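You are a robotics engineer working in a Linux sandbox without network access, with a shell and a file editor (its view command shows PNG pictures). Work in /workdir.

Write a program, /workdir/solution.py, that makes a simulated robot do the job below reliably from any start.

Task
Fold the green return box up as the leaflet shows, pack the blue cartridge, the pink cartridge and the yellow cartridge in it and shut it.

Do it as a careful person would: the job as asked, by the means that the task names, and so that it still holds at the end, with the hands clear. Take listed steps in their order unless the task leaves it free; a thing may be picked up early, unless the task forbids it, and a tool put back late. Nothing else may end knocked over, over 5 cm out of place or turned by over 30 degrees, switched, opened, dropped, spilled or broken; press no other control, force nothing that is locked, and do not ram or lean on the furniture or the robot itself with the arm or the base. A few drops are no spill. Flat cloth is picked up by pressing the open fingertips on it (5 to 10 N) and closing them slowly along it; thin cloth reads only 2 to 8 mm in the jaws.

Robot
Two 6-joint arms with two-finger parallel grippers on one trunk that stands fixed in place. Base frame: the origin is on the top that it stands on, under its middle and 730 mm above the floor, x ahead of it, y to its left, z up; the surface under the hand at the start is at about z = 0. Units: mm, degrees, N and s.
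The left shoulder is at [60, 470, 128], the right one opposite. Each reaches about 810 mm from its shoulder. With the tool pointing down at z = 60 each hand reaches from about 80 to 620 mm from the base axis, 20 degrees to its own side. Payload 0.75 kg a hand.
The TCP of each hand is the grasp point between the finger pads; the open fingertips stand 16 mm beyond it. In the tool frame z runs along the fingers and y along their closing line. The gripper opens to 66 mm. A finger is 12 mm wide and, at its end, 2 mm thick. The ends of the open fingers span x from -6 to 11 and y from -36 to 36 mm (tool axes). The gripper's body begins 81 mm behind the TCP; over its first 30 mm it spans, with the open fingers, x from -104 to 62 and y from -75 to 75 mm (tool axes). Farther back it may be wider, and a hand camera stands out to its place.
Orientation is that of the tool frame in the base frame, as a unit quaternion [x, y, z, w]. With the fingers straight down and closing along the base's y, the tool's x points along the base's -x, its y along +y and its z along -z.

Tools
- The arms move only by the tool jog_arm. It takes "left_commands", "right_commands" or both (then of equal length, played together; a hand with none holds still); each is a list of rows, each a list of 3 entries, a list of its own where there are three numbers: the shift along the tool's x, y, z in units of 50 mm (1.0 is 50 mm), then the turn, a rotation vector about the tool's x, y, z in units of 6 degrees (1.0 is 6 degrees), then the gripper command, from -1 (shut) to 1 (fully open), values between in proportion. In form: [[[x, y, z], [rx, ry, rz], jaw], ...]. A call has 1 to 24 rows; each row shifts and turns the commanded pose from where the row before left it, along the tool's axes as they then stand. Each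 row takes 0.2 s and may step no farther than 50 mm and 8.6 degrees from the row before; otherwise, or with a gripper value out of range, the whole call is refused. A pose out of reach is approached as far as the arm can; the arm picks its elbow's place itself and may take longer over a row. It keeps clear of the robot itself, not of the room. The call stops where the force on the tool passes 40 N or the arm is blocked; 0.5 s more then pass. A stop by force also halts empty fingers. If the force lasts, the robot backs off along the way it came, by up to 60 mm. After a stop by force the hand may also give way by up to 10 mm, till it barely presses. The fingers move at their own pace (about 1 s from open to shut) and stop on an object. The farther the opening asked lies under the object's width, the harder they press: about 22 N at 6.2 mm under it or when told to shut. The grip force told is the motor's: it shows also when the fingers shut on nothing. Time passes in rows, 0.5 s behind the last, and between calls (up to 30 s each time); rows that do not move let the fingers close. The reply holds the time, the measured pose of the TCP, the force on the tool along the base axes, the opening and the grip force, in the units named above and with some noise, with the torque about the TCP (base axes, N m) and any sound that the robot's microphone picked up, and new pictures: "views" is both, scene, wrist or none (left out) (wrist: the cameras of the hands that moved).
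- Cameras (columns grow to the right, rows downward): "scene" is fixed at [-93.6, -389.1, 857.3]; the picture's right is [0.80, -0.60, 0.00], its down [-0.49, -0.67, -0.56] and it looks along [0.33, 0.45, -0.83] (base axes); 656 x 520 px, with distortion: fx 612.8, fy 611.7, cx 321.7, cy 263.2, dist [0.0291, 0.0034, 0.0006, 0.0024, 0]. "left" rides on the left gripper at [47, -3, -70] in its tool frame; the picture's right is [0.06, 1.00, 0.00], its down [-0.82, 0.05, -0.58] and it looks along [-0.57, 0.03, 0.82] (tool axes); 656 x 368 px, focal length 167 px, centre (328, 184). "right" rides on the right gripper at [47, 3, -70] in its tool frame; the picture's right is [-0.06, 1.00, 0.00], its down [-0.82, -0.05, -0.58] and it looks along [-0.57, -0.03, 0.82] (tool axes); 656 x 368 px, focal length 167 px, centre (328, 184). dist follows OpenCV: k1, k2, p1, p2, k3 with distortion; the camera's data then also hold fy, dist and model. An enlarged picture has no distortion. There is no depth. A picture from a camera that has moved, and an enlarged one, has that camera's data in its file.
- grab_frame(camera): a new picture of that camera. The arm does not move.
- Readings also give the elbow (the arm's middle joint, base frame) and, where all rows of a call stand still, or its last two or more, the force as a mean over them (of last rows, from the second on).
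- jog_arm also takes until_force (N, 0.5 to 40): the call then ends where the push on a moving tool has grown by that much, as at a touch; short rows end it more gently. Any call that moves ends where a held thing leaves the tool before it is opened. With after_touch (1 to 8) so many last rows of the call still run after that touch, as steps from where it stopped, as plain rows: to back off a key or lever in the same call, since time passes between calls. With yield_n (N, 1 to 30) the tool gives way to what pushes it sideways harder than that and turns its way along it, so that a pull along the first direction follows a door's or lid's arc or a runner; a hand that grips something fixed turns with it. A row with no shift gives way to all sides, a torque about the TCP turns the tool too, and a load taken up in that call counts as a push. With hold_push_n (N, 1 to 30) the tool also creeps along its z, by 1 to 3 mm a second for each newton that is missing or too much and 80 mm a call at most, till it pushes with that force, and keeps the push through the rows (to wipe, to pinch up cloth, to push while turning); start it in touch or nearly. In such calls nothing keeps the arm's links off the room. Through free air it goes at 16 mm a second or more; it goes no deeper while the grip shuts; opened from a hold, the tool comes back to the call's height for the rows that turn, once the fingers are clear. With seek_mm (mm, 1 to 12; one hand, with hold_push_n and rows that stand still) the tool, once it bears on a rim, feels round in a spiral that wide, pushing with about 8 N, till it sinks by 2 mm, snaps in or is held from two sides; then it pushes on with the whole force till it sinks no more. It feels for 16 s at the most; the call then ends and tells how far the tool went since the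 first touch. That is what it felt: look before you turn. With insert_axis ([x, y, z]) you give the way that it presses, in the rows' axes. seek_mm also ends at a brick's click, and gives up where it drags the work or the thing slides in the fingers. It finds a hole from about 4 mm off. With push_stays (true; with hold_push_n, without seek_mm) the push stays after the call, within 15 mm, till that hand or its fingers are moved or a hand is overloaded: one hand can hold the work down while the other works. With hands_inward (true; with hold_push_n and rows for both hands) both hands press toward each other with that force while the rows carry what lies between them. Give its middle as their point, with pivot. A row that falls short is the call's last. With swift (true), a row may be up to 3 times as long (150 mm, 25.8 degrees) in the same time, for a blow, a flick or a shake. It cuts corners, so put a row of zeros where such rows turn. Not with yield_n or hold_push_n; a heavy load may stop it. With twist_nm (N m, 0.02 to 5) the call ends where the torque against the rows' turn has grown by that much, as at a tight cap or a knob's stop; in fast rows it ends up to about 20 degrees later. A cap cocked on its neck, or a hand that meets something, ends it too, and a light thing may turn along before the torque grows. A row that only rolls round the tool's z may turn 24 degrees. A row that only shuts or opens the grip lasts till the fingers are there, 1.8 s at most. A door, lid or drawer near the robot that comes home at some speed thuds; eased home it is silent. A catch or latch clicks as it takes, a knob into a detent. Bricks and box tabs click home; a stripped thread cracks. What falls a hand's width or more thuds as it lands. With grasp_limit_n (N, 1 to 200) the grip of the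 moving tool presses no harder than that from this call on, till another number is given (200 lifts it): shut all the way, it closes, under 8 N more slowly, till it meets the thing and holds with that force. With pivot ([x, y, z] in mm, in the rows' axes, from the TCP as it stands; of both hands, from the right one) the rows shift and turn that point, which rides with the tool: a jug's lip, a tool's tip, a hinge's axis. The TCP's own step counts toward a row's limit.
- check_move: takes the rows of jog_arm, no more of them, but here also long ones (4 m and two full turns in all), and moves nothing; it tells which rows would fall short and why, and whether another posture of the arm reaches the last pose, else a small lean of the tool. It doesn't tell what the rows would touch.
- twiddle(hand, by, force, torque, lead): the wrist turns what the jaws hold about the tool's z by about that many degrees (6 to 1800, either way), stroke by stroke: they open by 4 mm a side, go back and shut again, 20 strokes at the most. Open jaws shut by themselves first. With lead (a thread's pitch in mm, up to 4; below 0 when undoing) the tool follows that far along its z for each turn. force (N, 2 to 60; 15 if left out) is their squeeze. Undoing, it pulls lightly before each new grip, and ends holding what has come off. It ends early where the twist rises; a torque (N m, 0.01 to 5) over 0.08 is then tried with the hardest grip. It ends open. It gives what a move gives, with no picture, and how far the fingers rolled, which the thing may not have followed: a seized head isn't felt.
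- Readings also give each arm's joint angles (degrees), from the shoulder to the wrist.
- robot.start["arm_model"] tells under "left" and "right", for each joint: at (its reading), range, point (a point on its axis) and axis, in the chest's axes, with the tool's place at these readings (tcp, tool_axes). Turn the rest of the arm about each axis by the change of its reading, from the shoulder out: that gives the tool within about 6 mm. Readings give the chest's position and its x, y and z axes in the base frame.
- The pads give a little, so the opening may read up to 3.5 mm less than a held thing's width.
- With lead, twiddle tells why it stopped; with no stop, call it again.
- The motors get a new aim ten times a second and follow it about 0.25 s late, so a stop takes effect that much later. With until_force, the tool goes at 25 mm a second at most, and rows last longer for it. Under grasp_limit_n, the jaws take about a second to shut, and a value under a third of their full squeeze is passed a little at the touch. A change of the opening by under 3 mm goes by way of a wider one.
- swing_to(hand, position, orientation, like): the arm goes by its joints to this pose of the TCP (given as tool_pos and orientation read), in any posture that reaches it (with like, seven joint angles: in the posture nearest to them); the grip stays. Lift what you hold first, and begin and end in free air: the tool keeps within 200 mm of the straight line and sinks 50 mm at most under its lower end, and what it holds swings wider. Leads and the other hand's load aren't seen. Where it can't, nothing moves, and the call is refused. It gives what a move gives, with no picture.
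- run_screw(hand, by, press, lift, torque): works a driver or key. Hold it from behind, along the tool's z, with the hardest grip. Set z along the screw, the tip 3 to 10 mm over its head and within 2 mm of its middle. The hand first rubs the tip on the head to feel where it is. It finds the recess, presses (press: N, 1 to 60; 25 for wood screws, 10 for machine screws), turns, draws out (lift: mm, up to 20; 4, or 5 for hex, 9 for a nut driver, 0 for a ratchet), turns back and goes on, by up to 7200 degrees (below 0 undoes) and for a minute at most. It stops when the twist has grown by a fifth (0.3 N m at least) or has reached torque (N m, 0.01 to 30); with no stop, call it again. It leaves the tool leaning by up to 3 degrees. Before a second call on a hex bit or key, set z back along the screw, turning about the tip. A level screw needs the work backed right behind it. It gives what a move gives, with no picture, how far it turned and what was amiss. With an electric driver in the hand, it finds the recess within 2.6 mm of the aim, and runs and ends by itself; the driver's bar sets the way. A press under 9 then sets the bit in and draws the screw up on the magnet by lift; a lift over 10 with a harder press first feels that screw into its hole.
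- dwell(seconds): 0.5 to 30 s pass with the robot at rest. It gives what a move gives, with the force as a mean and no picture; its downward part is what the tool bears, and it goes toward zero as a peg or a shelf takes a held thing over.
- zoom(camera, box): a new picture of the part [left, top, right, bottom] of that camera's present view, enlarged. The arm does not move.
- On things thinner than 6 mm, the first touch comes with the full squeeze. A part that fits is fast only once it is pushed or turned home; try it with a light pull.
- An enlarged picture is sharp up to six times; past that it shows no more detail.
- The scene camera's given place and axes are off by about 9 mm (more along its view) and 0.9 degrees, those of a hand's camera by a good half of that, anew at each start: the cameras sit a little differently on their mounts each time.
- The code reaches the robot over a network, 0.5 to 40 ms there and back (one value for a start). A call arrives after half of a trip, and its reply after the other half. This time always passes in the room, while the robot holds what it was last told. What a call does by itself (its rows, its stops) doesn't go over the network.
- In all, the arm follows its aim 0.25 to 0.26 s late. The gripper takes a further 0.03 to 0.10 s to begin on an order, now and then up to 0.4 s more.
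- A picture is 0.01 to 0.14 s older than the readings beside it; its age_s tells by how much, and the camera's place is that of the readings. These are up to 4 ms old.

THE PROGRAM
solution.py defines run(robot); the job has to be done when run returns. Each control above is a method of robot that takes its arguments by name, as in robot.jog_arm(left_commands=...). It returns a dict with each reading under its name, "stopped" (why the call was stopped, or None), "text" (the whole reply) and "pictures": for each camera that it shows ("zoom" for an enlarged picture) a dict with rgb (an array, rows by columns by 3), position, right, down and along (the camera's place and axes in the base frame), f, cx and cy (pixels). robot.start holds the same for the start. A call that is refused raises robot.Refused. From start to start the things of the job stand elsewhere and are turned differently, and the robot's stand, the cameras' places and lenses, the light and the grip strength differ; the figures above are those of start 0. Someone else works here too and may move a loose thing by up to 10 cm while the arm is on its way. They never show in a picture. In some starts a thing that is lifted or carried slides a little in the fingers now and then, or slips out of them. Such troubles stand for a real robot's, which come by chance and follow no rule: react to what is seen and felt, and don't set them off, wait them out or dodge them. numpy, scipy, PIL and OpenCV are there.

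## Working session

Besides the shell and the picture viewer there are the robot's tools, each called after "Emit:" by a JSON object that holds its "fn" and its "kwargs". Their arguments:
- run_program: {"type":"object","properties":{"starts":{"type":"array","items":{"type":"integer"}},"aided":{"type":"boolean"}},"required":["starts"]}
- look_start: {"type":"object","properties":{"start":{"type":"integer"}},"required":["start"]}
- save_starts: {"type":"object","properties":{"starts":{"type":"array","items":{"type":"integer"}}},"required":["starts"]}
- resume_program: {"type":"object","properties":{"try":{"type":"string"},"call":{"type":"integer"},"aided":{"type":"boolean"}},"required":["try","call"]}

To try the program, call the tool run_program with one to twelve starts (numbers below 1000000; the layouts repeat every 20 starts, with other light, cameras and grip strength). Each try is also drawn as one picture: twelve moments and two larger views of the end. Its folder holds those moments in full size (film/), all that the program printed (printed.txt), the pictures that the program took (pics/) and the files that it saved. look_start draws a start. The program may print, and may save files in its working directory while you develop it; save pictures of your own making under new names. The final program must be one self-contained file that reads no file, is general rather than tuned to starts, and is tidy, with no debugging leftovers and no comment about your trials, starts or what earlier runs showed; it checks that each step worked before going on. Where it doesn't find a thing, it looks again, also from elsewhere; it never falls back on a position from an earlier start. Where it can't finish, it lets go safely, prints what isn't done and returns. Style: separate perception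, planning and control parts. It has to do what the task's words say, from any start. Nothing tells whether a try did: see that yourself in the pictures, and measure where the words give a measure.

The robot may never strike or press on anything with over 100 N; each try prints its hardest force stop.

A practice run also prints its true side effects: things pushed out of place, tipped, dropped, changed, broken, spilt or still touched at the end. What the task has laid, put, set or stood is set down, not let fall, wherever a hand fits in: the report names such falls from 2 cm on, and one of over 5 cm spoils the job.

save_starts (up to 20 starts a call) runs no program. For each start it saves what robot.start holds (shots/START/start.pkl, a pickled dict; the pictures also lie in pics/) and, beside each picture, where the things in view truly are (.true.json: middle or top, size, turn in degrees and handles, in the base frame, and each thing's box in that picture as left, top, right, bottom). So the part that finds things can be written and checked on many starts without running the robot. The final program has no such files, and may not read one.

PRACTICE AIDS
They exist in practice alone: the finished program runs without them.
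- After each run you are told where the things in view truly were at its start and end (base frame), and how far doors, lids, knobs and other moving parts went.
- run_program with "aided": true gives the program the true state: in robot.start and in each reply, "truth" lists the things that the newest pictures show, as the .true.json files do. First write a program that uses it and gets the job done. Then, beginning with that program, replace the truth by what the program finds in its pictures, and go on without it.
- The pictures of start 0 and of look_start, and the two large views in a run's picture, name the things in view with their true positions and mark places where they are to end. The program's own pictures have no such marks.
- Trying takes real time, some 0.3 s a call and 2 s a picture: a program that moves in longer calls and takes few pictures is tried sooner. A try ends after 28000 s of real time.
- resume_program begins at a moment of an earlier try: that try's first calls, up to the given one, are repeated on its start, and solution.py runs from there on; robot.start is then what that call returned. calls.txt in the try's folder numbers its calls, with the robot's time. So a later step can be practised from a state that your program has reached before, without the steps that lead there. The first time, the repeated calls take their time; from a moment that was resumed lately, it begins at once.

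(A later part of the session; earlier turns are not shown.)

```bash
cd /workdir && cat src/3vision.py
```

```text
# ---------------------------------------------------------------- perception

def camera_pose(picture):
    axes = np.stack([picture['right'], picture['down'], picture['along']], 1)
    return pose(nearest_rotation(axes), picture['position'])


class View:
    """A picture, the pose of its camera, and which pixels are green (1), bare (-1) or hidden by something (0).
    The screens are spheres that stand for the dark arms."""

    def __init__(self, picture, camera, screens=()):
        self.camera = camera
        self.focal = np.array([picture['f'], picture.get('fy', picture['f'])])
        self.centre = np.array([picture['cx'], picture['cy']]) - 0.5
        rgb = np.ascontiguousarray(picture['rgb'], np.uint8)
        if 'dist' in picture:
            lens = np.array([[self.focal[0], 0, self.centre[0]], [0, self.focal[1], self.centre[1]], [0, 0, 1]])
            rgb = cv2.undistort(rgb, lens, np.asarray(picture['dist'], float))
        self.rgb = cv2.GaussianBlur(rgb.astype(np.float32), (0, 0), 0.6)
        red, green, blue = cv2.split(self.rgb)
        tint = np.minimum((green - red) / (green + red + 10), (green - blue) / (green + blue + 10) + 0.05)
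        value = self.rgb.max(2)
        bright = np.percentile(value[tint < 0.08], 85) if (tint < 0.08).any() else 128
        self.green = tint - 0.085
        dark = np.full(value.shape, 0.4, np.float32)
        for *middle, radius in screens:
            depth = (middle - camera[:3, 3]) @ camera[:3, 2]
            if depth > 150:
                cv2.circle(dark, self.project(np.array(middle)).astype(int).tolist(),
                           int((radius + 22) * self.focal[0] / depth), 0.62, -1)
        covered = (self.green < 0) & ((value < dark * bright) | (blue > 1.15 * red) | (self.rgb.min(2) < 0.45 * value))
        covered = cv2.morphologyEx(covered.astype(np.uint8), cv2.MORPH_OPEN, np.ones((5, 5)))
        self.hidden = cv2.dilate(covered, np.ones((5, 5))).astype(np.float32)
        self.kind = np.where(self.green > 0, 1, self.hidden - 1).astype(np.float32)

    def project(self, points, camera=None):
        camera = self.camera if camera is None else camera
        local = (points - camera[:3, 3]) @ camera[:3, :3]
        return local[..., :2] / np.maximum(local[..., 2:], 1e-3) * self.focal + self.centre

    def rays(self, pixels):
        return np.column_stack([(pixels - self.centre) / self.focal, np.ones(len(pixels))]) @ self.camera[:3, :3].T

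    def on_level(self, pixels, height):
        rays = self.rays(pixels)
        return self.camera[:3, 3] + rays * ((height - self.camera[2, 3]) / np.minimum(rays[:, 2:], -1e-3))

    @staticmethod
    def sample(image, pixels, outside=0.0):
        """The image's values at these pixels."""
        if not pixels.size:
            return np.zeros(pixels.shape[:-1], np.float32)
        grid = np.clip(pixels, -9, 9999).astype(np.float32).reshape(len(pixels), -1, 2)
        return cv2.remap(image, grid, None, cv2.INTER_LINEAR, borderValue=outside).reshape(pixels.shape[:-1])


def sweep_poses(views, images, points, weights, xs, ys, yaws):
    """The planar pose at which the weighted points meet the highest values in the images, and that mean value."""
    shifts = np.array(list(product(xs, ys, [0])), np.float32)
    best = (-np.inf, None)
    for yaw in yaws:
        cloud = apply(turn(UP, yaw), points).astype(np.float32) + shifts[:, None]
        scores = sum(view.sample(image, view.project(cloud, view.camera.astype(np.float32))) @ weights
                     for view, image in zip(views, images))
        if scores.max() > best[0]:
            best = (scores.max(), planar(*shifts[scores.argmax(), :2], yaw))
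    return best[1], best[0] / weights[weights > 0].sum()


def search_pose(views, images, points, weights, near, reach, swing, step=12):
    """Coarse to fine search within `reach` mm and `swing` degrees of a planar pose."""
    pitch = step / 2
    while True:
        offsets = np.arange(-int(reach / step), int(reach / step) + 1) * step
        yaws = yaw_of(near) + np.arange(-int(swing / pitch), int(swing / pitch) + 1) * pitch
        blurred = [cv2.GaussianBlur(image, (0, 0), step / 5) for image in images]
        near, score = sweep_poses(views, blurred, points, weights, near[0, 3] + offsets, near[1, 3] + offsets, yaws)
        if step <= 3:
            return near, score
        reach, swing, step, pitch = 1.5 * step, min(swing, 1.5 * pitch), step / 2, pitch / 2


def search_box(box, views, reach, swing, step=12):
    """Where the box, folded as it is, covers most green and least bare top."""
    model = box.moved(np.eye(4))
    points = np.r_[model.surface()[::3], model.outline()[::2]]
    place, score = search_pose(views, [view.kind for view in views], points, np.ones(len(points), np.float32),
                               box.pose, reach, swing, step)
    return box.moved(place), score


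def search_blank(view, near, reach, swing, step):
    """Where the flat blank covers green and has bare top around it."""
    around = (BLANK.edge_points + 14 * BLANK.edge_normals)[::4]
    around = np.insert(around[BLANK.panel_at(around) < 0], 2, 0, axis=1)
    inside = Box(np.eye(4)).surface()[::3]
    weights = np.r_[np.ones(len(inside)), -np.ones(len(around))].astype(np.float32)
    return search_pose([view], [view.kind], np.r_[inside, around], weights, near, reach, swing, step)


def find_blank(views):
    """The flat blank, looked for all over the first view and checked in the others; None if it is not there."""
    guesses = [search_blank(views[0], planar(220, 150, yaw), 260, 24, 16)[0] for yaw in range(0, 360, 45)]
    best = Box(max(guesses, key=lambda guess: sum(search_blank(view, guess, 48, 8, 8)[1] for view in views)))
    return best if (views[0].sample(views[0].kind, views[0].project(best.surface())) > 0).mean() > 0.3 else None


def find_leaflet(views):
    """The frame of the leaflet's lower edge, from the grid of green drawings on it; None if it is not in view."""
    big = [(u + a, 51 + b) for u in (-103, 103) for a in (-18, 0, 18) for b in (-20, 0, 20)]
    small = [(u + a, v) for u in (-151, -50, 50, 151) for v in (140, 225) for a in (-12, 12)]
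    blank = list(product((-190, -170, -30, 0, 30, 55, 155, 185), (20, 50, 80))) + \
        list(product((-203, -101, 0, 101, 203), (110, 143, 188, 260))) + list(product((-103, 103), (2, 100)))
    weights = np.r_[np.ones(len(big + small)), -1.2 * np.ones(len(blank))].astype(np.float32)
    images = [(view.green > -0.01).astype(np.float32) for view in views]
    place, score = search_pose(views, images, on_leaflet(big + small + blank), weights, planar(470, 150, 0), 420, 30)
    return place if score > 0.35 else None


Edges = namedtuple('Edges', 'panels points heights pixels normals')


def first_hits(frames, eye, rays):
    """How far along each ray the nearest panel lies, in lengths of the ray."""
    nearest = np.full(len(rays), np.inf)
    for number, frame in enumerate(frames):
        origin, ways = (eye - frame[:3, 3]) @ frame[:3, :3], rays @ frame[:3, :3]
        far = ((CARD if origin[2] > CARD / 2 else 0) - origin[2]) / np.where(ways[:, 2] == 0, 1e-9, ways[:, 2])
        hit = (far > 0) & (BLANK.panel_at(origin[:2] + far[:, None] * ways[:, :2]) == number)
        nearest[hit] = np.minimum(nearest[hit], far[hit])
    return nearest


def expected_edges(box, view):
    """The edge points of the box at which the picture should turn from green to something else."""
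    frames, eye = box.frames(), view.camera[:3, 3]
    panels, points, outward = BLANK.edge_panels, BLANK.edge_points, BLANK.edge_normals
    eyes = np.einsum('nij,ni->nj', frames[:, :3, :3], eye - frames[:, :3, 3])[panels]
    heights = np.where(eyes[:, 2] > CARD / 2, CARD, 0)
    spots, inside = (placed(frames, panels, points - inset * outward, heights) for inset in (0, 1.5))
    pixels = view.project(spots)
    along = view.project(placed(frames, panels, points + outward[:, ::-1] * (1, -1), heights)) - pixels
    normals = along[:, ::-1] * (1, -1) / np.maximum(np.linalg.norm(along, axis=1, keepdims=True), 1e-6)
    depth = ((pixels - view.project(inside)) * normals).sum(1)
    normals *= np.sign(depth)[:, None]
    rim = ((view.project(placed(frames, panels, points, CARD - heights)) - pixels) * normals).sum(1)
    keep = (view.sample(view.hidden, pixels, 1.0) < 0.5) & (np.abs(depth) > 0.12)
    index = np.flatnonzero(keep)
    distance = np.linalg.norm(inside[index] - eye, axis=1)
    seen = (1 - first_hits(frames, eye, inside[index] - eye)) * distance < 1.5
    free = np.isinf(first_hits(frames, eye, view.rays(pixels[index] + 2.5 * normals[index])))
    cut, rim = BLANK.edge_cut[index], rim[index]
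    index = index[seen & ((free & (cut | (rim < 0.5))) | (cut & (rim > 1.0)))]
    return Edges(panels[index], points[index], heights[index], pixels[index], normals[index])


def edge_offsets(view, edges, reach):
    """How far along its normal each edge shows in the picture (pixels); NaN where it does not."""
    steps = np.arange(-reach, reach + 0.1, 0.5)
    lines = edges.pixels[:, None] + steps[:, None] * edges.normals[:, None]
    green, hidden = view.sample(view.green, lines), view.sample(view.hidden, lines, 1.0)
    ends = (green[:, :-1] > 0) & (green[:, 1:] <= 0) & (hidden[:, 1:] < 0.5)
    offsets = np.where(ends, steps[:-1] + 0.5 * green[:, :-1] / np.maximum(green[:, :-1] - green[:, 1:], 1e-6), np.inf)
    offsets = offsets[np.arange(len(offsets)), np.abs(offsets).argmin(1)]
    return np.where(np.isfinite(offsets), offsets, np.nan)


def matched_edges(box, view, reach):
    """The expected edges that show, each with the pixel where it does."""
    edges = expected_edges(box, view)
    offsets = edge_offsets(view, edges, reach)
    edges = edges._replace(pixels=edges.pixels + offsets[:, None] * edges.normals)
    return Edges(*(part[np.isfinite(offsets)] for part in edges))


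def misfit(view, edges, frames, camera):
    pixels = view.project(placed(frames, edges.panels, edges.points, edges.heights), camera)
    return ((pixels - edges.pixels) * edges.normals).sum(1)


def softened(errors, scale):
    """Residuals whose squares grow only slowly past `scale`."""
    return np.sign(errors) * scale * np.sqrt(np.log1p((errors / scale) ** 2))


def support(box, views, panels=NAMES):
    """How many edge points of these panels show where they should, and how many points speak against them."""
    numbers = [NAMES.index(name) for name in panels]
    found = missing = 0.0
    for view in views:
        edges = expected_edges(box, view)
        offsets = edge_offsets(view, edges, 3)[np.isin(edges.panels, numbers)]
        fits = np.nan_to_num(np.exp(-(offsets / 2.2) ** 4))
        faces = view.project(box.surface()[np.isin(BLANK.face_panels, numbers)])
        found += fits.sum()
        missing += (1 - fits).sum() + 3 * (view.sample(view.kind, faces) < -0.9).sum()
    return found, missing


def carried_by(name):
    """A panel and all that hang on it."""
    return [name] + [far for child in NAMES if PANELS[child].parent == name for far in carried_by(child)]


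def scan_creases(box, views, ranges, step):
    """The box with these creases, the first of which carries the others, at the angles that the views bear out best."""
    def score(option):
        found, missing = support(option, views, carried_by(next(iter(ranges))))
        return found - 0.4 * missing - 0.04 * sum(abs(option[name] - box[name]) for name in ranges)

    grid = product(*(np.arange(low, high + 1, step) for low, high in ranges.values()))
    return max([box] + [box.folded(dict(zip(ranges, angles))) for angles in grid], key=score)


def refine_box(box, views, doubts, reaches=(9, 6, 4, 2.5, 2.5)):
    """Fit the box's pose and the creases in `doubts` (name: degrees) to the edges; also how sure each value is."""
    spread = np.r_[8, 8, 4, 1.0, 0.4, list(doubts.values())]

    def model(values):
        return Box(box.pose @ planar(*values[:3]), {**box.angles, **{
            name: box[name] + change for name, change in zip(doubts, values[5:])}})

    def residuals(scaled):
        values = scaled * spread
        frames = shift(z=values[3]) @ model(values).frames()
        errors = [misfit(view, edges, frames, view.camera) + values[4] for view, edges in zip(views, matches)]
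        return np.r_[softened(np.concatenate(errors), reach / 3) / 1.5, scaled]

    scaled = np.zeros(len(spread))
    for reach in reaches:
        matches = [matched_edges(model(scaled * spread), view, reach) for view in views]
        result = least_squares(residuals, scaled, max_nfev=5)
        scaled = result.x
    errors = np.sqrt(np.diag(np.linalg.inv(result.jac.T @ result.jac))) * spread
    return model(scaled * spread), {'place': np.hypot(*errors[:2]), 'yaw': errors[2], **dict(zip(doubts, errors[5:]))}


def fit_box(box, views, ranges):
    """The box as the views show it, and whether it fits them."""
    if ranges:
        box, _ = refine_box(box, views, {}, (9, 5))
    wide = {name: ranges[name] for name in NAMES if name in ranges and ranges[name][1] - ranges[name][0] > 85}
    if len(wide) == 2:
        box = scan_creases(box, views, wide, 5.0)
    for name in ranges:
        box = scan_creases(box, views, {name: ranges[name]}, 3.0)
    box, _ = refine_box(box, views, {name: 5.0 if name in ranges else 2.0 for name in NAMES
                                     if name in ranges or box[name]})
    found, missing = support(box, views)
    return box, found > 60 and found > 0.7 * missing


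def fit_camera(box, view):
    """The edges of the flat blank in a view whose camera is known only roughly; None if too few show."""
    start = box.pose @ inverse(search_blank(view, box.pose, 64, 16, 8)[0]) @ view.camera
    frames, values = box.frames(), np.zeros(6)
    for reach in (12, 9, 6, 4, 3, 2, 2):
        view.camera = start @ nudge(values)
        edges = matched_edges(box, view, reach)
        values = least_squares(lambda v: np.r_[softened(misfit(view, edges, frames, start @ nudge(v)), reach / 3),
                                               v / (12, 12, 12, 3, 3, 3)], values, max_nfev=6).x
    view.camera = start @ nudge(values)
    found, missing = support(box, [view])
    return matched_edges(box, view, 2) if found > 70 and found > 1.3 * missing else None


Shot = namedtuple('Shot', 'batch camera view edges')
SPREADS = {'scene': [8, 8, 8, 0.7, 0.7, 0.7],
           **dict.fromkeys(HANDS, [1.2, 1.2, 1.2, 1.5, 1.5, 2.5, 6, 6, 6, 0.6, 0.6, 0.6])}


def calibrate(places, shots):
    """From batches of pictures of the flat blank: its place in each batch, the errors of the cameras and of the
    arms' readings, and how ill each picture fits. A shot's camera is a function of those errors."""
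    spread = np.r_[np.concatenate(list(SPREADS.values())), 0.4, [30, 30, 10] * len(places)]

    def unpack(scaled):
        *errors, fringe, moves = np.split(scaled * spread, np.cumsum([*map(len, SPREADS.values()), 1]))
        return [place @ planar(*move) for place, move in zip(places, moves.reshape(-1, 3))], \
            dict(zip(SPREADS, errors)), fringe

    def misfits(scaled):
        found, errors, fringe = unpack(scaled)
        return [misfit(shot.view, shot.edges, np.repeat([found[shot.batch]], len(NAMES), 0), shot.camera(errors)) +
                fringe for shot in shots]

    scaled = np.zeros(len(spread))
    for scale in (20, 3, 1):
        scaled = least_squares(lambda v: np.r_[softened(np.concatenate(misfits(v)), scale) / 3, v], scaled,
                               max_nfev=12).x
    return *unpack(scaled)[:2], [np.mean(np.abs(values)) for values in misfits(scaled)]


HUES = {'blue': 205, 'pink': 325, 'yellow': 47}
BEARINGS = np.array([(cosd(a), sind(a)) for a in range(0, 360, 10)])


def coloured_patches(view, colour):
    """The pixels of each patch of this colour, together with the white label that it frames."""
    hue, saturation, value = cv2.split(cv2.cvtColor(view.rgb, cv2.COLOR_RGB2HSV))
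    bare = view.kind < -0.9
    plain, bright = (np.median(image[bare]) if bare.any() else 0 for image in (saturation, value))
    least = max(0.5, plain + 0.17) if colour == 'yellow' else 0.25
    painted = (np.abs(wrap(hue - HUES[colour])) < 22) & (saturation > least) & (value > 0.4 * bright)
    count, labels = cv2.connectedComponents(cv2.dilate(painted.astype(np.uint8), np.ones((5, 5))))
    _, whites = cv2.connectedComponents(((saturation < 0.3) & (value > 1.25 * bright)).astype(np.uint8))
    areas, patches = np.bincount(whites.ravel()), []
    for label in range(1, count):
        patch = painted & (labels == label)
        if (saturation[patch] > 0.45).sum() > 25:
            touching = np.unique(whites[labels == label])
            patch |= np.isin(whites, touching[areas[touching] < 1.5 * patch.sum()])
            patches.append(np.argwhere(patch)[:, ::-1].astype(float))
    return patches


def cartridge_sightings(view, colour):
    """Each patch of this colour with the cartridge that fits its outline best: (misfit in mm, cartridge)."""
    sightings = []
    for pixels in coloured_patches(view, colour):
        (x, y), (a, b), yaw = cv2.minAreaRect(view.on_level(pixels, 10)[:, :2].astype(np.float32))
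        if not (20 < max(a, b) < 170 and -80 < x < 640 and abs(y) < 520):
            continue
        reach = (pixels @ BEARINGS.T).max(0) + 0.5
        scale = np.linalg.norm(view.camera[:3, 3] - (x, y, 0)) / view.focal[0]
        for size, handicap in ((CARTRIDGE, 0.0), (CARTRIDGE[[0, 2, 1]], 1.5)):
            corners = np.array(list(product((-0.5, 0.5), (-0.5, 0.5), (0, 1)))) * size

            def errors(v):
                return ((view.project(apply(planar(*v[:3]), corners)) @ BEARINGS.T).max(0) - reach) * scale - v[3]
            fits = [least_squares(lambda v: np.r_[errors(v), 2 * v[3]], [x, y, yaw + quarter, 0], max_nfev=15)
                    for quarter in (0, 90)]
            best = min(fits, key=lambda fit: fit.cost)
            sightings.append((np.sqrt(np.mean(best.fun ** 2)) + handicap, Cartridge(planar(*best.x[:3]), size)))
    return sightings


class Eyes:
    """Takes the pictures and keeps what is known of the room up to date."""

    def __init__(self, robot, arms, room):
        self.robot, self.arms, self.room = robot, arms, room
        self.errors = {name: np.zeros(len(spread)) for name, spread in SPREADS.items()}
        self.places, self.shots = [], []

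    def camera_of(self, picture, arm=None):
        """Where the camera of this picture was, as a function of the errors."""
        given = camera_pose(picture)
        if arm is None:
            there = shift(*given[:3, 3])
            return lambda errors: there @ nudge(errors['scene']) @ inverse(there) @ given
        joints, mount = arm.measured, inverse(arm.reading) @ given
        return lambda errors: arm.chain.forward(joints + np.radians(errors[arm.hand][:6])) @ mount @ \
            nudge(errors[arm.hand][6:])

    def view_of(self, picture, arm=None):
        screens = np.concatenate([other.spheres() for other in self.arms if other is not arm])
        return View(picture, self.camera_of(picture, arm)(self.errors), screens)

    def picture(self, arm=None, around=None):
        """A new picture of a hand's camera or of the scene's, the latter enlarged around the points given."""
        if around is not None:
            whole = self.view_of(self.robot.start['pictures']['scene'])
            pixels = whole.project(around)
            middle, half = (pixels.max(0) + pixels.min(0)) / 2, np.maximum(np.ptp(pixels, axis=0) / 2 + 25, 60)
            low, high = np.maximum(middle - half, 0), np.minimum(middle + half, whole.kind.shape[::-1])
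            if np.all(high - low > 60):
                return self.robot.zoom(camera='scene', box=np.r_[low, high].astype(int).tolist())['pictures']['zoom']
        name = 'scene' if arm is None else arm.hand
        return self.robot.grab_frame(camera=name)['pictures'][name]

    def view(self, arm=None, around=None):
        return self.view_of(self.picture(arm, around), arm)

    def find_all(self, views):
        """Look for the blank, the leaflet and the cartridges; the scene's view comes first."""
        self.room.box = self.room.box or find_blank(views)
        leaflet = find_leaflet(views)
        self.room.leaflet = self.room.leaflet if leaflet is None else leaflet
        for colour in COLOURS:
            self.find_cartridge(colour, views[:1], 7) or self.find_cartridge(colour, views[1:], 5)

    def find_cartridge(self, colour, views, tolerance):
        """Whether the cartridge shows with an outline that is off by no more than `tolerance` mm."""
        sightings = [sighting for view in views for sighting in cartridge_sightings(view, colour)]
        error, cartridge = min(sightings, key=lambda sighting: sighting[0], default=(np.inf, None))
        if error < tolerance:
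            self.room.cartridges[colour] = cartridge
        note_cartridge(self, colour, views, error, cartridge)  # DEV
        return error < tolerance

    def begin_batch(self):
        self.places.append(self.room.box.pose)

    def shoot(self, arm=None):
        """Add a picture of the flat blank to the batch; whether it could be used."""
        picture = self.picture(arm, None if arm else self.room.box.outline())
        view = self.view_of(picture, arm)
        edges = fit_camera(self.room.box, view)
        if edges is not None:
            self.shots.append(Shot(len(self.places) - 1, self.camera_of(picture, arm), view, edges))
        note_shot(self, arm, picture, edges)  # DEV
        return edges is not None

    def end_batch(self):
        """Calibrate on all the pictures that agree; whether the batch was sound. An unsound one is dropped."""
        batch = len(self.places) - 1
        misfits = calibrate(self.places, self.shots)[2]
        good = [shot for shot, error in zip(self.shots, misfits) if error < 1.6]
        sound = sum(shot.batch == batch for shot in good) >= max(6, 0.75 * sum(s.batch == batch for s in self.shots))
        self.shots = [shot for shot in good if sound or shot.batch != batch]
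        if sound:
            self.places, self.errors, _ = calibrate(self.places, self.shots)
            self.room.box = Box(self.places[-1])
            for arm in self.arms:
                arm.offsets = np.radians(self.errors[arm.hand][:6])
        note_calibration(self, misfits, sound)  # DEV
        return sound

    def look(self, arms, ranges=None):
        """Fit the box to new pictures, with the creases in `ranges` (name: lowest and highest angle) unknown."""
        ranges = ranges or {}
        views = [self.view(around=self.room.box.outline())] + [self.view(arm) for arm in arms]
        box, fits = fit_box(self.room.box, views, ranges)
        if not fits:
            views[0] = self.view()
            box, fits = fit_box(search_box(self.room.box, views, 144, 42)[0], views, ranges)
        note_look(self, views, ranges, box, fits)  # DEV
        if not fits:
            raise Trouble('the box does not show as expected')
        self.room.box = box
        return views
```

```bash
cd /workdir && cat src/4plan.py
```

```text
# ---------------------------------------------------------------- planning

# A stroke is what one hand ('front' or 'rear', the lid's side) is about to do: its opening, and its main poses in
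# the box's frame, the first of them in free air, as a function of which way round (+1, -1) the gripper is held.
Stroke = namedtuple('Stroke', 'role opening poses flips', defaults=[(1, -1)])
FRONT_HINGE, BACK_HINGE = PANELS['front'].hinge, PANELS['back'].hinge
WALL, LID, RIM = PANELS['front'].width, PANELS['lid'].width, 61.0
# The angles between which an ear stands once its side wall has been creased: the flat card beside it bends it back.
EAR_BENT_BACK = (-48, -12)


def prying(name, flip, spot, angle, opening):
    """The jaws span a flat panel, with the inner fingertip on `spot` and the outer one raised by `angle`."""
    out = PANELS[name].out
    return tool(spot, out * sind(angle) - UP * cosd(angle), flip * out, (2.5, -flip * opening / 2, 16))


def pry_spot(name):
    return PANELS[name].hinge * (1, 1, 0) - 3 * PANELS[name].out


def pry_stroke(name):
    opening = min(66, PANELS[name].width + 8.5)
    return Stroke('front' if name == 'inner' else 'rear', opening, lambda flip: [
        prying(name, flip, pry_spot(name) + UP * z, angle, opening) for z, angle in ((70, 0), (8, -6), (3, 40))])


def hold_stroke(role, x, y):
    """Two fingertips hold the card down."""
    side = 1 if role == 'front' else -1
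    return Stroke(role, 50, lambda flip: [tool((x, y, z), lean(0, 35 * side), -side * X, (11, 0, 16))
                                          for z in (100, CARD)], (1,))


def pin_stroke(role, y, height, tilt):
    """The shut fingers hold the card down, leaning out of the other hand's way."""
    return Stroke(role, 0, lambda flip: [tool((0, y, z), lean(0, tilt), flip * Y)
                                         for z in (max(120, height + 60), height)])


def fold_grip(name):
    """How far the hand leans outward while it folds this panel, and its opening."""
    return (10, 66) if name in SIDES else (15, 30) if name in WINGS else (25, 30)


def folding(name, flip, first, angle, out=0.0, up=0.0):
    """The outer finger bears on a panel that stood at `first` degrees and has been brought to `angle`."""
    panel, (tilt, opening) = PANELS[name], fold_grip(name)
    bite = min(13, panel.width * sind(first) - 2)
    radial, normal = panel.out * cosd(angle) + UP * sind(angle), UP * cosd(angle) - panel.out * sind(angle)
    if angle < 90 - tilt:
        point, spot = radial * (panel.width - 2) - 1.5 * normal, (2.5, (opening / 2 + 1) * flip, 16 - bite)
    else:
        point, spot = radial * (panel.width - 2 - bite) - 2 * normal, (2.5, opening / 2 * flip, 16)
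    return tool(panel.hinge + point + panel.out * out + UP * up, -UP * cosd(tilt) - panel.out * sind(tilt),
                flip * panel.out, spot)


def fold_stroke(name, first=17.0):
    return Stroke('rear', fold_grip(name)[1], lambda flip: [
        folding(name, flip, first, first, 13, 75), folding(name, flip, first, first, 13), folding(name, flip, first, 140)])


def fold_holder(name):
    x = -20 * PANELS[name].out[0]
    return hold_stroke('front', x, -48 if name in SIDES else 128)


def ear_pinch(name, flip, side_angle, angle, height=44.0):
    """The fingers reach over an ear's upper edge."""
    ear, out = PANELS[name], PANELS[PANELS[name].parent].out
    upward, inward = out * cosd(side_angle) + UP * sind(side_angle), UP * cosd(side_angle) - out * sind(side_angle)
    radial, across = (ear.out * cosd(a) + inward * sind(a) for a in (angle, np.clip(angle, 3, 157)))
    return tool(ear.hinge + upward * height + 40 * radial, -upward, flip * np.cross(across, upward))


def ear_stroke(name, side_angle=88.0, first=-28.0):
    return Stroke('rear' if 'back' in name else 'front', 44, lambda flip: [
        ear_pinch(name, flip, side_angle, first, 100),
        *(ear_pinch(name, flip, side_angle, angle) for angle in np.linspace(first, 165, 5))])


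def ear_holder(name):
    return hold_stroke('front', 0, -110) if 'back' in name else hold_stroke('rear', 0, 120)


def forward(angle):
    """The direction of a panel of the front wall that stands at this angle, and its inner face's normal."""
    return np.array([0, -cosd(angle), sind(angle)]), np.array([0, sind(angle), cosd(angle)])


def on_front(angle, radius, outside=0.0):
    radial, normal = forward(angle)
    return FRONT_HINGE + radial * radius - normal * outside


def front_edge(wall, inner):
    """The free edge of the inner wall."""
    return on_front(wall, WALL) + PANELS['top'].width * forward(wall + inner / 4)[0] + \
        PANELS['inner'].width * forward(wall + inner)[0] - 1.5 * forward(wall + inner)[1]


def scooping(flip, point, tilt, opening):
    """The fingers come from the front, leaning by `tilt`, with the lower (outer) fingertip on `point`."""
    return tool(point, lean(0, tilt), flip * Y, (2.5, -flip * opening / 2, 16))


def braking(flip, wall, angle):
    """The fingers pinch the inner wall's crease and point back along `angle`."""
    radial, normal = forward(angle)
    return tool(on_front(wall, WALL + 0.3), -radial, flip * normal)


def brake_entry(inner):
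    radial, normal = forward(45)
    return front_edge(0, inner) - 10 * radial - 4 * normal


def brake_stroke(inner=19.0):
    return Stroke('front', 40, lambda flip: [
        scooping(flip, brake_entry(inner) + (0, -25, 70), 45, 40), scooping(flip, brake_entry(inner) - 25 * Y, 45, 40),
        braking(flip, 20, 60), braking(flip, 8, 112)])


def cupping(flip, angle, height, radius=45.0):
    """One fingertip backs the upright front wall while the other turns the inner wall over; also the opening."""
    outer = np.array([0, -63, height])
    span = np.array([0, -55 + radius * sind(angle) - 1.5 * cosd(angle), RIM + radius * cosd(angle) + 1.5 * sind(angle)]) \
        - outer
    opening = min(66, np.linalg.norm(span))
    return tool(outer, np.cross(span, X), flip * span, (2.5, -flip * opening / 2, 16)), opening


CUP = Stroke('front', 44, lambda flip: [
    scooping(flip, (0, -175, 110), 30, 44), scooping(flip, (0, -175, 30), 56, 44), scooping(flip, (0, -150, 14), 56, 44),
    cupping(flip, 105, 35, 42)[0], scooping(flip, (0, -63, 8), 0, 28)])
LOCK = Stroke('front', 0, lambda flip: [tool((0, -56, z), -UP, flip * X) for z in (110, RIM)])
FLOOR_PIN = pin_stroke('rear', 38, CARD, -40)
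RIM_PIN = pin_stroke('front', -51, RIM, 55)


def backward(angle):
    """The direction of a panel of the lid's chain that stands at this angle, and its outer face's normal."""
    return np.array([0, cosd(angle), sind(angle)]), np.array([0, sind(angle), -cosd(angle)])


def on_lid(back, lid, radius=LID):
    return BACK_HINGE + WALL * backward(back)[0] + radius * backward(back + lid)[0]


def flap_pinch(flip, flap, back, radius=32.0):
    """The fingers reach over the flap's edge while the lid is lifted by it."""
    radial, normal = backward(min(114, 0.9 * back + flap))
    return tool(on_lid(back, 0.15 * back) + radial * radius, -radial, flip * normal)


def lift_stroke(flap=67.0):
    return Stroke('rear', 26, lambda flip: [flap_pinch(flip, flap, 0, 90), flap_pinch(flip, flap, 0),
                                            flap_pinch(flip, flap, 52)])


def lid_pushing(flip, back, lid, out=0.0, up=0.0):
    """The shut fingers push the lid from behind: with their flank on its end while it is low, then with their tips."""
    slope = back + lid
    along, normal = lean(0, -np.interp(slope, (120, 180), (48, 30))), backward(slope)[1]
    if slope < 62:
        return tool(on_lid(back, lid) + 1.5 * normal + (0, out, up), along, flip * Y, (2.5, 7 * flip, 1))
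    return tool(on_lid(back, lid, 75) + 2 * normal + (0, out, up), along, flip * Y)


def push_stroke(back=20.0, lid=-2.0):
    return Stroke('rear', 0, lambda flip: [lid_pushing(flip, back, lid, 36, 60), lid_pushing(flip, back, lid, 34, -4),
                                           lid_pushing(flip, 90, 18), lid_pushing(flip, 90, 90)])


def tucked_flap(lid):
    """The flap's angle at which its edge hangs just inside the front wall."""
    return 180 - lid - np.degrees(np.arcsin((on_lid(90, lid)[1] + 44) / PANELS['flap'].width))


def tucking(flip, lid, flap, out=0.0, below=10.0):
    """A fingertip leads the flap's edge, staying above the front wall."""
    _, y, z = on_lid(90, lid) + PANELS['flap'].width * backward(90 + lid + flap)[0]
    height = max(RIM + 1.5, z - below)
    return tool((0, y - 2 - out + 0.35 * max(0, z - height) - 0.4 * max(0, lid - 69), height), lean(0, 45), flip * Y)


STROKES = {
    'sides': [make(name) for name in SIDES for make in (pry_stroke, fold_stroke, fold_holder)],
    'ears': [make(name) for name in EARS for make in (ear_stroke, ear_holder)],
    'roll': [pry_stroke('inner'), FLOOR_PIN, brake_stroke(), CUP, LOCK],
    'lid': [make(name) for name in ('flap', *WINGS) for make in (pry_stroke, fold_stroke, fold_holder)] +
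           [RIM_PIN, lift_stroke(), push_stroke()],
}


def stroke_spheres(place, stroke):
    return np.concatenate([hand_spheres(place @ M, stroke.opening) for flip in stroke.flips for M in stroke.poses(flip)])


def clearance(arm, poses, opening, obstacles):
    """How clear of the obstacles the arm keeps at these poses (very negative if out of reach), and its joints."""
    path = arm.chain.along(poses, margin=6)
    if path is None:
        return -1000.0, None
    return gap(np.concatenate([arm.chain.spheres(q, opening) for q in path]), obstacles), path


def choose_grip(arm, options, opening, room, others):
    """Of the options (key: poses), the key whose poses are in reach and best clear of the room and the other arm."""
    def merit(key):
        clear, path = clearance(arm, options[key], opening, room.furniture())
        if path is None:
            return clear
        hands = np.array([hand_spheres(M, opening) for M in options[key]])
        cameras = hands[:, :len(CAMERAS)].reshape(-1, 4)
        return min(clear, 20) + 0.5 * min(gap(cameras, room.box.spheres()), 10) + \
            0.7 * min(gap(hands.reshape(-1, 4), others), 15) - 1.2 * np.abs(np.array(path)[:, 5]).max()

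    merits = {key: merit(key) for key in options}
    best = max(merits, key=merits.get)
    if merits[best] < -500:
        raise Trouble(f'the {arm.hand} arm cannot reach there')
    return best


def room_at(place, strokes, roles, room, enough=20.0):
    """The least clearance that the box and the strokes have with the box at this place, `enough` at most."""
    furniture = room.furniture()
    least = min(enough, gap(room.box.moved(place).spheres(), np.r_[room.sheet(), room.MAST]) + 8)
    for stroke in strokes:
        best = -1000.0
        for flip in stroke.flips:
            if best < least:
                poses = [place @ M for M in stroke.poses(flip)]
                best = max(best, clearance(roles[stroke.role], poses, stroke.opening, furniture)[0])
        least = min(least, best)
        if least < -30:
            break
    return least


def choose_stage(wished, strokes, roles, room):
    """The place for the box, as near the one wished as may be, that gives the strokes room."""
    offsets = sorted(product(range(-90, 46, 15), range(-120, 121, 30), (0, -12, 12)),
                     key=lambda offset: np.linalg.norm(np.multiply(offset, (1, 0.6, 3))))
    best = (-np.inf, wished)
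    for x, y, yaw in offsets:
        place = shift(x, y) @ wished @ turn(UP, yaw)
        cost = 0.04 * np.linalg.norm((x, 0.6 * y, 3 * yaw))
        if 20 - cost <= best[0]:
            break
        best = max(best, (room_at(place, strokes, roles, room) - cost, place), key=lambda option: option[0])
    return best[1]


def slide_path(room, goal):
    """Places that take the box toward the goal without pushing it against the leaflet."""
    sheet = room.sheet()
    needed = min(8, gap(room.box.spheres(), sheet) - 1)

    def path(back):
        via = shift(-back) @ room.box.pose
        count = int(max(apart(via, goal)[0] / 20, apart(via, goal)[1] / 5)) + 2
        places = [room.box.pose] + [between(via, goal, s) for s in np.linspace(0, 1, count)]
        clear = [gap(room.box.moved(place).spheres(), sheet) >= needed for place in places] + [False]
        return places[:clear.index(False)]

    return min((path(back) for back in (0, 20, 40, 60)), key=lambda places: round(sum(apart(places[-1], goal))))


def poking(arm, point):
    """The shut fingers stand on a point (base frame), leaning the more the farther it lies from the shoulder."""
    out = (point - arm.chain.shoulder) * (1, 1, 0)
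    tilt = np.interp(np.linalg.norm(out), (450, 720), (0, 35))
    return tool(point, unit(out) * sind(tilt) - UP * cosd(tilt), np.cross(UP, out))


def drag_stroke(role, arm, y, places):
    """A fingertip on the box's middle line takes the box through these places."""
    poses = [inverse(places[0]) @ poking(arm, apply(place, (0, y, CARD))) for place in places]
    return Stroke(role, 0, lambda flip: [shift(z=95) @ poses[0], *poses], (1,))


def plan_drag(room, roles, goal):
    """The places through which the box is dragged next, and the strokes that do it; none if there is no way.
    One fingertip can only shift the box; it takes both hands to turn it."""
    furniture, box = room.furniture(), room.box

    def track(role, y, places):
        """The arm's spheres at the places, as far as it gets."""
        arm, found = roles[role], []
        for place in places:
            M = poking(arm, apply(place, (0, y, CARD)))
            clear, path = clearance(arm, [M, shift(z=95) @ M], 0, furniture)
            card = box.moved(place).spheres()
            near = np.linalg.norm((M[:3, 3] - arm.chain.shoulder)[:2]) < 200
            if near or clear < 10 or gap(hand_spheres(M, 0), card[card[:, 2] > 12]) < 0:
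                break
            found.append(arm.chain.spheres(path[0], 0))
        return found

    line = np.array([(0, y) for y in (0, 90, -90, 175, -150)], float)
    spots = line[placed(box.frames(), BLANK.panel_at(line), line)[:, 2] < 4, 1]
    options = []
    if apart(box.pose, goal)[1] > 5:
        places = slide_path(room, goal)
        tracks = {(role, y): track(role, y, places) for role in roles for y in spots}
        for front, rear in product(spots, spots):
            clear = [gap(*both) > 15 for both in zip(tracks['front', front], tracks['rear', rear])] + [False]
            if rear - front > 170 and clear.index(False) > 2:
                options.append((clear.index(False) / len(places) + 0.5 + 1e-4 * (rear - front),
                                places[:clear.index(False)], {'front': front, 'rear': rear}))
    if apart(box.pose, goal)[0] > 12:
        places = slide_path(room, planar(*goal[:2, 3], yaw_of(box.pose)))
        for role, y in product(roles, spots):
            count = len(track(role, y, places))
            if count > 2:
                far = np.linalg.norm(apply(box.pose, (0, y, 0)) - roles[role].chain.shoulder)
                options.append((0.9 * count / len(places) - 1e-5 * (far + 2 * abs(y)), places[:count], {role: y}))
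    _, places, contacts = max(options, key=lambda option: option[0], default=(0, [], {}))
    return places, [drag_stroke(role, roles[role], y, places) for role, y in contacts.items()]


def tow_stroke(role, places):
    """The jaws reach over the finished front wall and take the box through these places."""
    def poses(flip):
        way = [inverse(places[0]) @ place @ tool((0, -58, 38), -UP, flip * Y) for place in places]
        return [shift(z=70) @ way[0], *way, shift(z=70) @ way[-1]]
    return Stroke(role, 32, poses)


def plan_route(arm, goal, opening, obstacles):
    """Joint angles by which the arm gets to the joint angles `goal` through free air."""
    chain, start = arm.chain, arm.q + arm.offsets

    def room_for(q):
        parts = chain.spheres(q, opening)
        if arm.load:
            parts = np.r_[parts, spheres(apply(chain.forward(q), [(-18, 0, 10), (22, 0, 10)]), 22)]
        return min(gap(parts, obstacles), (parts[:, 2] - parts[:, 3]).min() + 5)

    def detours(q):
        M = chain.forward(q)
        targets = [shift(z=50) @ M, shift(z=120) @ M, M @ shift(z=-70), shift(z=100) @ M @ shift(z=-70),
                   tool((*M[:2, 3], 260), -UP, M[:3, 1])]
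        return [[]] + [path for path in (chain.along([target], q) for target in targets) if path]

    def length(route):
        return np.abs(np.diff(route, axis=0)[:, :5]).sum()

    def least_room(route):
        return min(room_for(q) for a, b in zip(route, route[1:])
                   for q in np.linspace(a, b, int(np.abs((b - a) / (1, 1, 1, 2, 2, 3)).max() / 0.03) + 2))

    needed = min(18, room_for(start) - 2, room_for(goal) - 2)
    routes = sorted(([start, *first, *last, goal] for first, last in product(detours(start), detours(goal))), key=length)
    routes += [[start, *first, arm.home(), *last, goal] for first, last in product(detours(start)[:3], detours(goal)[:3])]
    best = (-np.inf, None)
    for route in routes:
        best = max(best, (least_room(route), route), key=lambda option: option[0])
        if best[0] >= needed:
            break
    if best[0] < min(needed, 4) - 4:
        raise Trouble(f'the {arm.hand} arm finds no free way')
    return best[1][1:]


VIEWS = [(10, 0, 0, 270, 0), (25, 0, 90, 280, 60), (25, 0, -90, 280, -60), (15, 25, 45, 240, -80), (15, -25, -45, 240, 80),
         (40, 0, 0, 300, 0), (35, 25, -130, 260, 40), (35, -25, 130, 260, -40), (0, 0, -60, 200, -110)]


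def viewpoint(arm, target, view, obstacles):
    """A pose from which the hand's camera sees the target, or None. A view gives the tool's lean outward and
    sideways, its roll and the camera's distance."""
    outward, sideways, roll, distance = view[:4]
    radial = unit((target - arm.chain.shoulder) * (1, 1, 0))
    side = np.cross(UP, radial)
    for more in (0, 12, -12, 24, -24, 36):
        along = np.tan(np.radians(min(outward + more, 60))) * radial + np.tan(np.radians(sideways)) * side - UP
        M = tool(target, along, side * cosd(roll) + radial * sind(roll), (47 - 0.16 * distance, 0, distance - 70))
        if clearance(arm, [M], 66, obstacles)[0] > 35:
            return M
    return None


def grasping(flip, pitch):
    """The jaws span a cartridge's width, leaning along it by `pitch`."""
    return tool((0, 0, 6.5), lean(pitch, 0), flip * Y)


def setting_down(place, grip, tilt=0.0):
    """The hand's poses over and at the place, where the cartridge stands on one edge if it is tilted."""
    low = shift(z=20 * abs(sind(tilt))) @ turn(place[:3, 0], tilt, place[:3, 3]) @ place @ grip
    return [low @ shift(z=-85), low]


def parking_places(room, colour, kept_free):
    """Where a cartridge is out of the way: first the places beside the strip in which the box is worked on."""
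    cartridge, obstacles = room.cartridges[colour], np.r_[room.furniture(), room.box.spheres(), kept_free]
    options = [cartridge._replace(pose=planar(x, y, yaw)) for x, y, yaw in
               product(range(35, 500, 35), range(-455, 400, 35), (0, 90))]
    options = [option.pose for option in options if gap(option.spheres(), room.sheet()) > 40 and
               gap(option.spheres(), room.loose(but=colour)) > 24 and gap(option.spheres(), obstacles) > 22]
    return sorted(options, key=lambda place: apart(place, cartridge.pose)[0] + 600 * (place[0, 3] < 400) +
                  600 * (50 < place[0, 3] < 370))
```

```bash
cd /workdir && cat src/5hands.py src/7job.py
```

```text
# ---------------------------------------------------------------- control

class Arm:
    """What is known of one arm: its calibration, its goal and the command that the robot holds."""

    def __init__(self, start, hand):
        self.hand = hand
        self.chain = Chain(start, hand)
        self.offsets = np.zeros(6)
        self.opening = 66.0
        self.load = None
        self.ground = 1.5
        self.read(start)
        self.restart()

    def read(self, reply):
        self.reading = pose(Rotation.from_quat(reply[self.hand + '_orientation']).as_matrix(),
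                            reply[self.hand + '_tool_pos'])
        joints = np.radians(reply[self.hand + '_joint angles'])[Chain.USED]
        solved = self.chain.solve(self.reading, joints)
        self.measured = joints if solved is None else solved
        self.width = reply[self.hand + '_gripper_width']
        self.squeeze = reply[self.hand + '_grasp_force']

    def restart(self):
        """Take up the state in which the robot's command is the measured pose."""
        self.command = self.reading
        self.q = self.measured.copy()
        self.aim = self.q.copy()
        self.play = np.zeros(6)
        self.trim = np.zeros(6)
        self.push = np.zeros(3)

    def anchor(self):
        """Work out afresh, from where the arm has come to rest in free air, which command the robot holds."""
        lead, band = self.chain.loading(self.measured, np.zeros(3))
        self.command = self.chain.forward(self.measured + lead + self.play * band)
        self.trim = np.zeros(6)

    @property
    def goal(self):
        return self.chain.forward(self.q + self.offsets)

    @property
    def actual(self):
        return self.chain.forward(self.measured + self.offsets)

    @property
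    def miss(self):
        """From where the fingertips are to where they should be."""
        return apply(self.goal, TIP) - apply(self.actual, TIP)

    def tip_heights(self):
        return apply(self.actual, [(2.5, -self.width / 2, 16), (2.5, self.width / 2, 16)])[:, 2]

    def spheres(self):
        return self.chain.spheres(self.measured + self.offsets, self.width)

    def home(self):
        """The joint angles at which the arm is out of the way."""
        side = np.sign(self.chain.shoulder[1])
        return self.chain.posture(tool((265, 410 * side, 230), -UP, Y))

    def at_home(self):
        return np.abs(self.q + self.offsets - self.home()).max() < 0.08

    def joints_along(self, poses):
        path = self.chain.along(poses, self.q + self.offsets)
        if path is None:
            raise Trouble(f'the {self.hand} arm cannot reach there')
        return [q - self.offsets for q in path]

    def rows_through(self, poses):
        """The rows that take the command through these poses."""
        strides = [inverse(A) @ B for A, B in zip([self.command] + poses, poses)]
        return [[(stride[:3, 3] / 50).tolist(), (np.degrees(rotvec(stride[:3, :3])) / 6).tolist(),
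                 float(self.opening / 33 - 1)] for stride in strides]

    def command_for(self, q, push):
        """Take q as the next goal; the pose to command, with sag, friction and the push allowed for."""
        lead, band = self.chain.loading(q, push)
        self.play = np.clip(self.play + 3 * (q + lead - self.aim) / band, -1, 1)
        self.q, self.aim, self.push = q, q + lead, push
        return self.chain.forward(self.aim + self.play * band + self.trim)


class Hands:
    """Moves the two arms. Poses and forces are given in the base frame."""

    def __init__(self, robot):
        self.robot = robot
        self.arms = [Arm(robot.start, hand) for hand in HANDS]
        self.clicks = 0

    def other(self, arm):
        return self.arms[1 - self.arms.index(arm)]

    def take(self, reply):
        self.clicks += sum(line.count('click') for line in reply['text'].split('\n') if 'heard' in line)
        for arm in self.arms:
            arm.read(reply)

    def send(self, commands, **options):
        """Play commanded poses (arm: list). Card that slides between the jaws is no reason to stop."""
        slides = 0
        while any(map(len, commands.values())):
            reply = self.robot.jog_arm(**{arm.hand + '_commands': arm.rows_through(poses[:24])
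                                          for arm, poses in commands.items()}, **options)
            self.take(reply)
            slid = re.search(r'row (\d+).*left the tool', reply['stopped'] or '')
            if slid and slides < 6 and not any(arm.load for arm in commands):
                slides += 1
                ways = [[arm.reading] + poses[int(slid[1]) - 1:] for arm, poses in commands.items()]
                commands = dict(zip(commands, self.divided([list(zip(way, way[1:])) for way in ways], 48, 8.3)))
                for arm in commands:
                    arm.command = arm.reading
                continue
            shortfalls = re.findall(r'short by ([\d.]+) mm and ([\d.]+) degrees', reply['text'])
            if reply['stopped'] or np.any(np.array(shortfalls, float) > 3.5):
                for arm in commands:
                    arm.restart()
                raise Blocked(reply['stopped'] or 'a move fell short')
            for arm, poses in commands.items():
                arm.command = poses[:24][-1]
            commands = {arm: poses[24:] for arm, poses in commands.items()}

    def follow(self, paths, push=None):
        """Play joint paths of equal length (arm: list) while each arm's push goes over to the one given."""
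        steps = []
        for arm, path in paths.items():
            pushes = np.linspace(arm.push, (push or {}).get(arm, arm.push), len(path) + 1)[1:]
            poses = [arm.command] + [arm.command_for(q, force) for q, force in zip(path, pushes)]
            steps.append(list(zip(poses, poses[1:])))
        self.send(dict(zip(paths, self.divided(steps, 48, 8.3))))

    @staticmethod
    def divided(ways, step, angle, least=1):
        """Lists of legs (from, to), cut into equally many poses no farther apart than given."""
        poses = [[] for _ in ways]
        for legs in zip(*ways):
            parts = max(least, int(max(max(d / step, a / angle) for d, a in (apart(*leg) for leg in legs))) + 1)
            for sequence, (A, B) in zip(poses, legs):
                sequence += [between(A, B, (k + 1) / parts) for k in range(parts)]
        return poses

    def move(self, ways, step=20, angle=5, rows=1, push=None, free=False):
        """Move in straight lines through poses (arm: list); `free` says that nothing is touched on the way."""
        legs = [list(zip([arm.goal] + way, way)) for arm, way in ways.items()]
        self.follow({arm: arm.joints_along(poses) for arm, poses in zip(ways, self.divided(legs, step, angle, rows))},
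                    push)
        if free:
            for arm in ways:
                arm.trim += 0.35 * (arm.q - arm.measured)

    def swing(self, arm, route):
        """Go by the joints through free air."""
        pace, path = np.radians([4, 4, 5, 7, 7, 7.5]), [arm.q]
        for q in np.array(route) - arm.offsets:
            path += list(np.linspace(path[-1], q, int(np.abs((q - path[-1]) / pace).max()) + 3)[1:])
        self.follow({arm: path[1:]}, {arm: np.zeros(3)})
        if np.linalg.norm(arm.miss) > 6 or np.abs(arm.trim).max() > np.radians(1.2):
            arm.anchor()
            self.follow({arm: [arm.q] * 2})

    def settle(self, arm, within=1.0):
        """Correct what the joints' friction has left, till the fingertips are at their goal."""
        for _ in range(4):
            if np.linalg.norm(arm.miss) < within:
                return
            error = arm.q - arm.measured
            band = arm.chain.loading(arm.q, arm.push)[1]
            wrong = np.abs(error) > np.radians(0.07)
            same = wrong & (error * arm.play > 0)
            arm.trim = arm.trim + np.where(same, 0.9 * error, 0)
            arm.play = np.where(wrong & ~same, 0.75 * np.sign(error), arm.play)
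            self.send({arm: [arm.chain.forward(arm.aim + arm.play * band + arm.trim)] * 2})

    def press(self, arm, force, travel=12):
        """Push down with this force and go on till the fingertips bear on something; whether they do."""
        lowest = arm.goal[2, 3] - travel
        for _ in range(8):
            before = apply(arm.actual, TIP)
            self.follow({arm: [arm.q] * 3}, {arm: -force * UP})
            ahead = arm.miss[2]
            arm.q = arm.joints_along([shift(z=-ahead) @ arm.goal])[0]
            if abs(ahead) < 0.8 and np.linalg.norm(apply(arm.actual, TIP) - before) < 1.5:
                return True
            if arm.goal[2, 3] < lowest:
                break
        return False

    def rise(self, arm, height):
        """Stop pushing and lift the fingertips straight up to this height."""
        self.move({arm: [shift(z=4) @ arm.goal]}, rows=2, push={arm: np.zeros(3)})
        self.move({arm: [shift(z=max(0, height - apply(arm.goal, TIP)[2])) @ arm.goal]})

    def grip(self, arm, opening, limit=200):
        arm.opening = opening
        self.send({arm: [arm.command] * 2}, grasp_limit_n=limit)

    def wait(self, seconds):
        self.take(self.robot.dwell(seconds=seconds))


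# ---------------------------------------------------------------- the job

class Job(Skills):
    """The leaflet's steps. Each one does only what is still missing, and checks the outcome."""
    # The angle that a crease is bent to, the angle at which it is to come to rest, and the least that will do.
    BENDS = {**dict.fromkeys(SIDES, (151, 89, 84)), **dict.fromkeys(WINGS, (158, 95, 89)), 'flap': (120, 68, 52),
             **dict.fromkeys(EARS[:2], (164, 97, 89)), **dict.fromkeys(EARS[2:], (145, 84, 68))}
    SLOTS = {'blue': -46, 'pink': 46, 'yellow': 0}

    def steps(self):
        return [('find the things', self.survey), ('lay the blank ready', self.lay_out),
                ('fold the side walls up', self.fold_sides), ('turn the ears in', self.fold_ears),
                ('roll the front wall over the ears', self.roll_front), ('lock the front wall', self.lock_front),
                ("fold the lid's wings and flap in", self.fold_lid_parts), ('raise the back wall', self.raise_back),
                ('pack the cartridges', self.pack), ('shut the lid', self.shut)]

    def attempt(self, step, tries=6):
        for left in reversed(range(tries)):
            try:
                if left < tries - 1 and self.roles:
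                    self.inspect('rear', (0, 20, 30))
                return step()
            except (Trouble, self.robot.Refused) as trouble:
                log('TROUBLE', trouble, where())  # DEV
                self.let_go()
                if not left:
                    raise Trouble(trouble) from None

    def survey(self):
        pictures = self.robot.start['pictures']
        if self.box is None:
            self.eyes.find_all([self.eyes.view_of(pictures['scene'])] +
                               [View(pictures[hand], camera_pose(pictures[hand])) for hand in HANDS])
        for view in self.search():
            self.eyes.find_all([view])
            if self.box and self.room.leaflet is not None and len(self.room.cartridges) == len(COLOURS):
                break
        if self.box is None:
            raise Trouble('the blank is not to be seen')
        self.calibrate(VIEWS[:5], 0)
        self.eyes.find_all([self.eyes.view()])
        left, right = self.hands.arms
        self.roles = {'rear': left, 'front': right} if self.box.pose[1, 1] > 0 else {'rear': right, 'front': left}

    def place(self, ahead, toward_rear):
        """A place for the box with its lid toward the rear hand."""
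        side = np.sign(self.roles['rear'].chain.shoulder[1])
        return planar(ahead, toward_rear * side, 90 - 90 * side)

    def lay_out(self):
        self.set_stage(self.place(200, 85), STROKES['sides'] + STROKES['ears'] + STROKES['roll'])
        self.calibrate(VIEWS, 4)

    def bend(self, name, skill):
        """Bend a crease, each time a little farther, till it stays."""
        aim, wanted, least = self.BENDS[name]
        for _ in range(3):
            if self.box[name] >= least:
                return
            if skill == self.fold:
                self.start_crease(name)
            skill(name, aim)
            if self.box[name] > 45:
                aim = min(176, aim + min(14, (wanted - self.box[name]) / 0.56))
        if self.box[name] < least - 5:
            raise Trouble(f'the {name} does not stay folded')

    def fold_up(self, names):
        for name in names:
            self.start_crease(name)
        for name in names:
            self.bend(name, self.fold)

    def fold_sides(self):
        self.fold_up(SIDES)

    def fold_ears(self):
        for name in EARS:
            self.bend(name, self.turn_ear)

    def roll_front(self):
        if self.box['front'] > 75 and self.box['top'] + self.box['inner'] > 160:
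            return
        bent = self.box['top'] + self.box['inner'] > 50
        if not bent:
            self.start_crease('inner')
        stroke = CUP if bent else brake_stroke(self.box['inner'])
        self.make_room(stroke, CUP, FLOOR_PIN)
        arm, flip = self.approach(stroke, FLOOR_PIN)
        pin = self.hold(FLOOR_PIN)
        if not bent:
            self.brake(arm, flip)
            if self.box['top'] + self.box['inner'] < 50:
                raise Trouble("the front wall's top has not bent")
        self.cup(arm, flip, pin)

    def lock_front(self):
        self.make_room(LOCK)
        for x in (0, 45, -45):
            if self.hands.clicks < 2:
                self.lock(x)
        if not self.hands.clicks:
            raise Trouble('the tabs have not clicked home')
        self.room.box = self.box.folded(dict.fromkeys((*ROLL, *SIDES, *EARS[2:]), 90))

    def fold_lid_parts(self):
        self.set_stage(self.place(205, -55), STROKES['lid'])
        self.fold_up(['flap'])
        self.fold_up(WINGS)

    def raise_back(self):
        if self.box['back'] < 12:
            self.lift_lid()
        if self.box['back'] < 12:
            raise Trouble('the lid has not come up')
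        arm, flip, holder = self.push_lid(10)
        self.hands.wait(4)
        self.go(arm, *(lid_pushing(flip, *stop) for stop in steps([(90, 10), (55, 8)], 6)),
                lid_pushing(flip, 55, 8, 45), lid_pushing(flip, 55, 8, 45, 40), step=8)
        self.look()
        self.hands.rise(holder, 120)

    def pack(self):
        for colour, x in self.SLOTS.items():
            for _ in range(3):
                if colour in self.room.cartridges and self.room.packed(colour):
                    break
                self.inspect('front', (0, 0, 30))
                self.carry(colour, [self.box.pose @ shift(x, 5, CARD) @ turn(UP, 90)], -12 * np.sign(x))
        views = self.inspect('front', (0, 0, 10))
        for colour in COLOURS:
            if not (self.eyes.find_cartridge(colour, views[1:], 9) and self.room.packed(colour)):
                self.find(colour)
                raise Trouble(f'the {colour} cartridge is not in the box')

    def is_shut(self):
        return self.box['back'] > 80 and self.box['back'] + self.box['lid'] > 172

    def shut(self):
        if not self.is_shut():
            self.tuck(*self.push_lid(52))
        self.go_home(*self.hands.arms)
        self.expect_lid(self.box['back'], self.box['lid'], self.box['flap'])
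        self.inspect('front', (0, -40, 50))
        if not self.is_shut():
            raise Trouble('the lid has not stayed shut')
        self.go_home(*self.hands.arms)


def run(robot):
    job = Job(robot)
    steps_left = job.steps()
    try:
        while steps_left:
            job.attempt(steps_left[0][1])
            steps_left.pop(0)
    except Trouble as trouble:
        print(f'Stopped: {trouble}. Not done: {", ".join(name for name, _ in steps_left)}.')
    else:
        print('The box is folded, packed and shut.')
```

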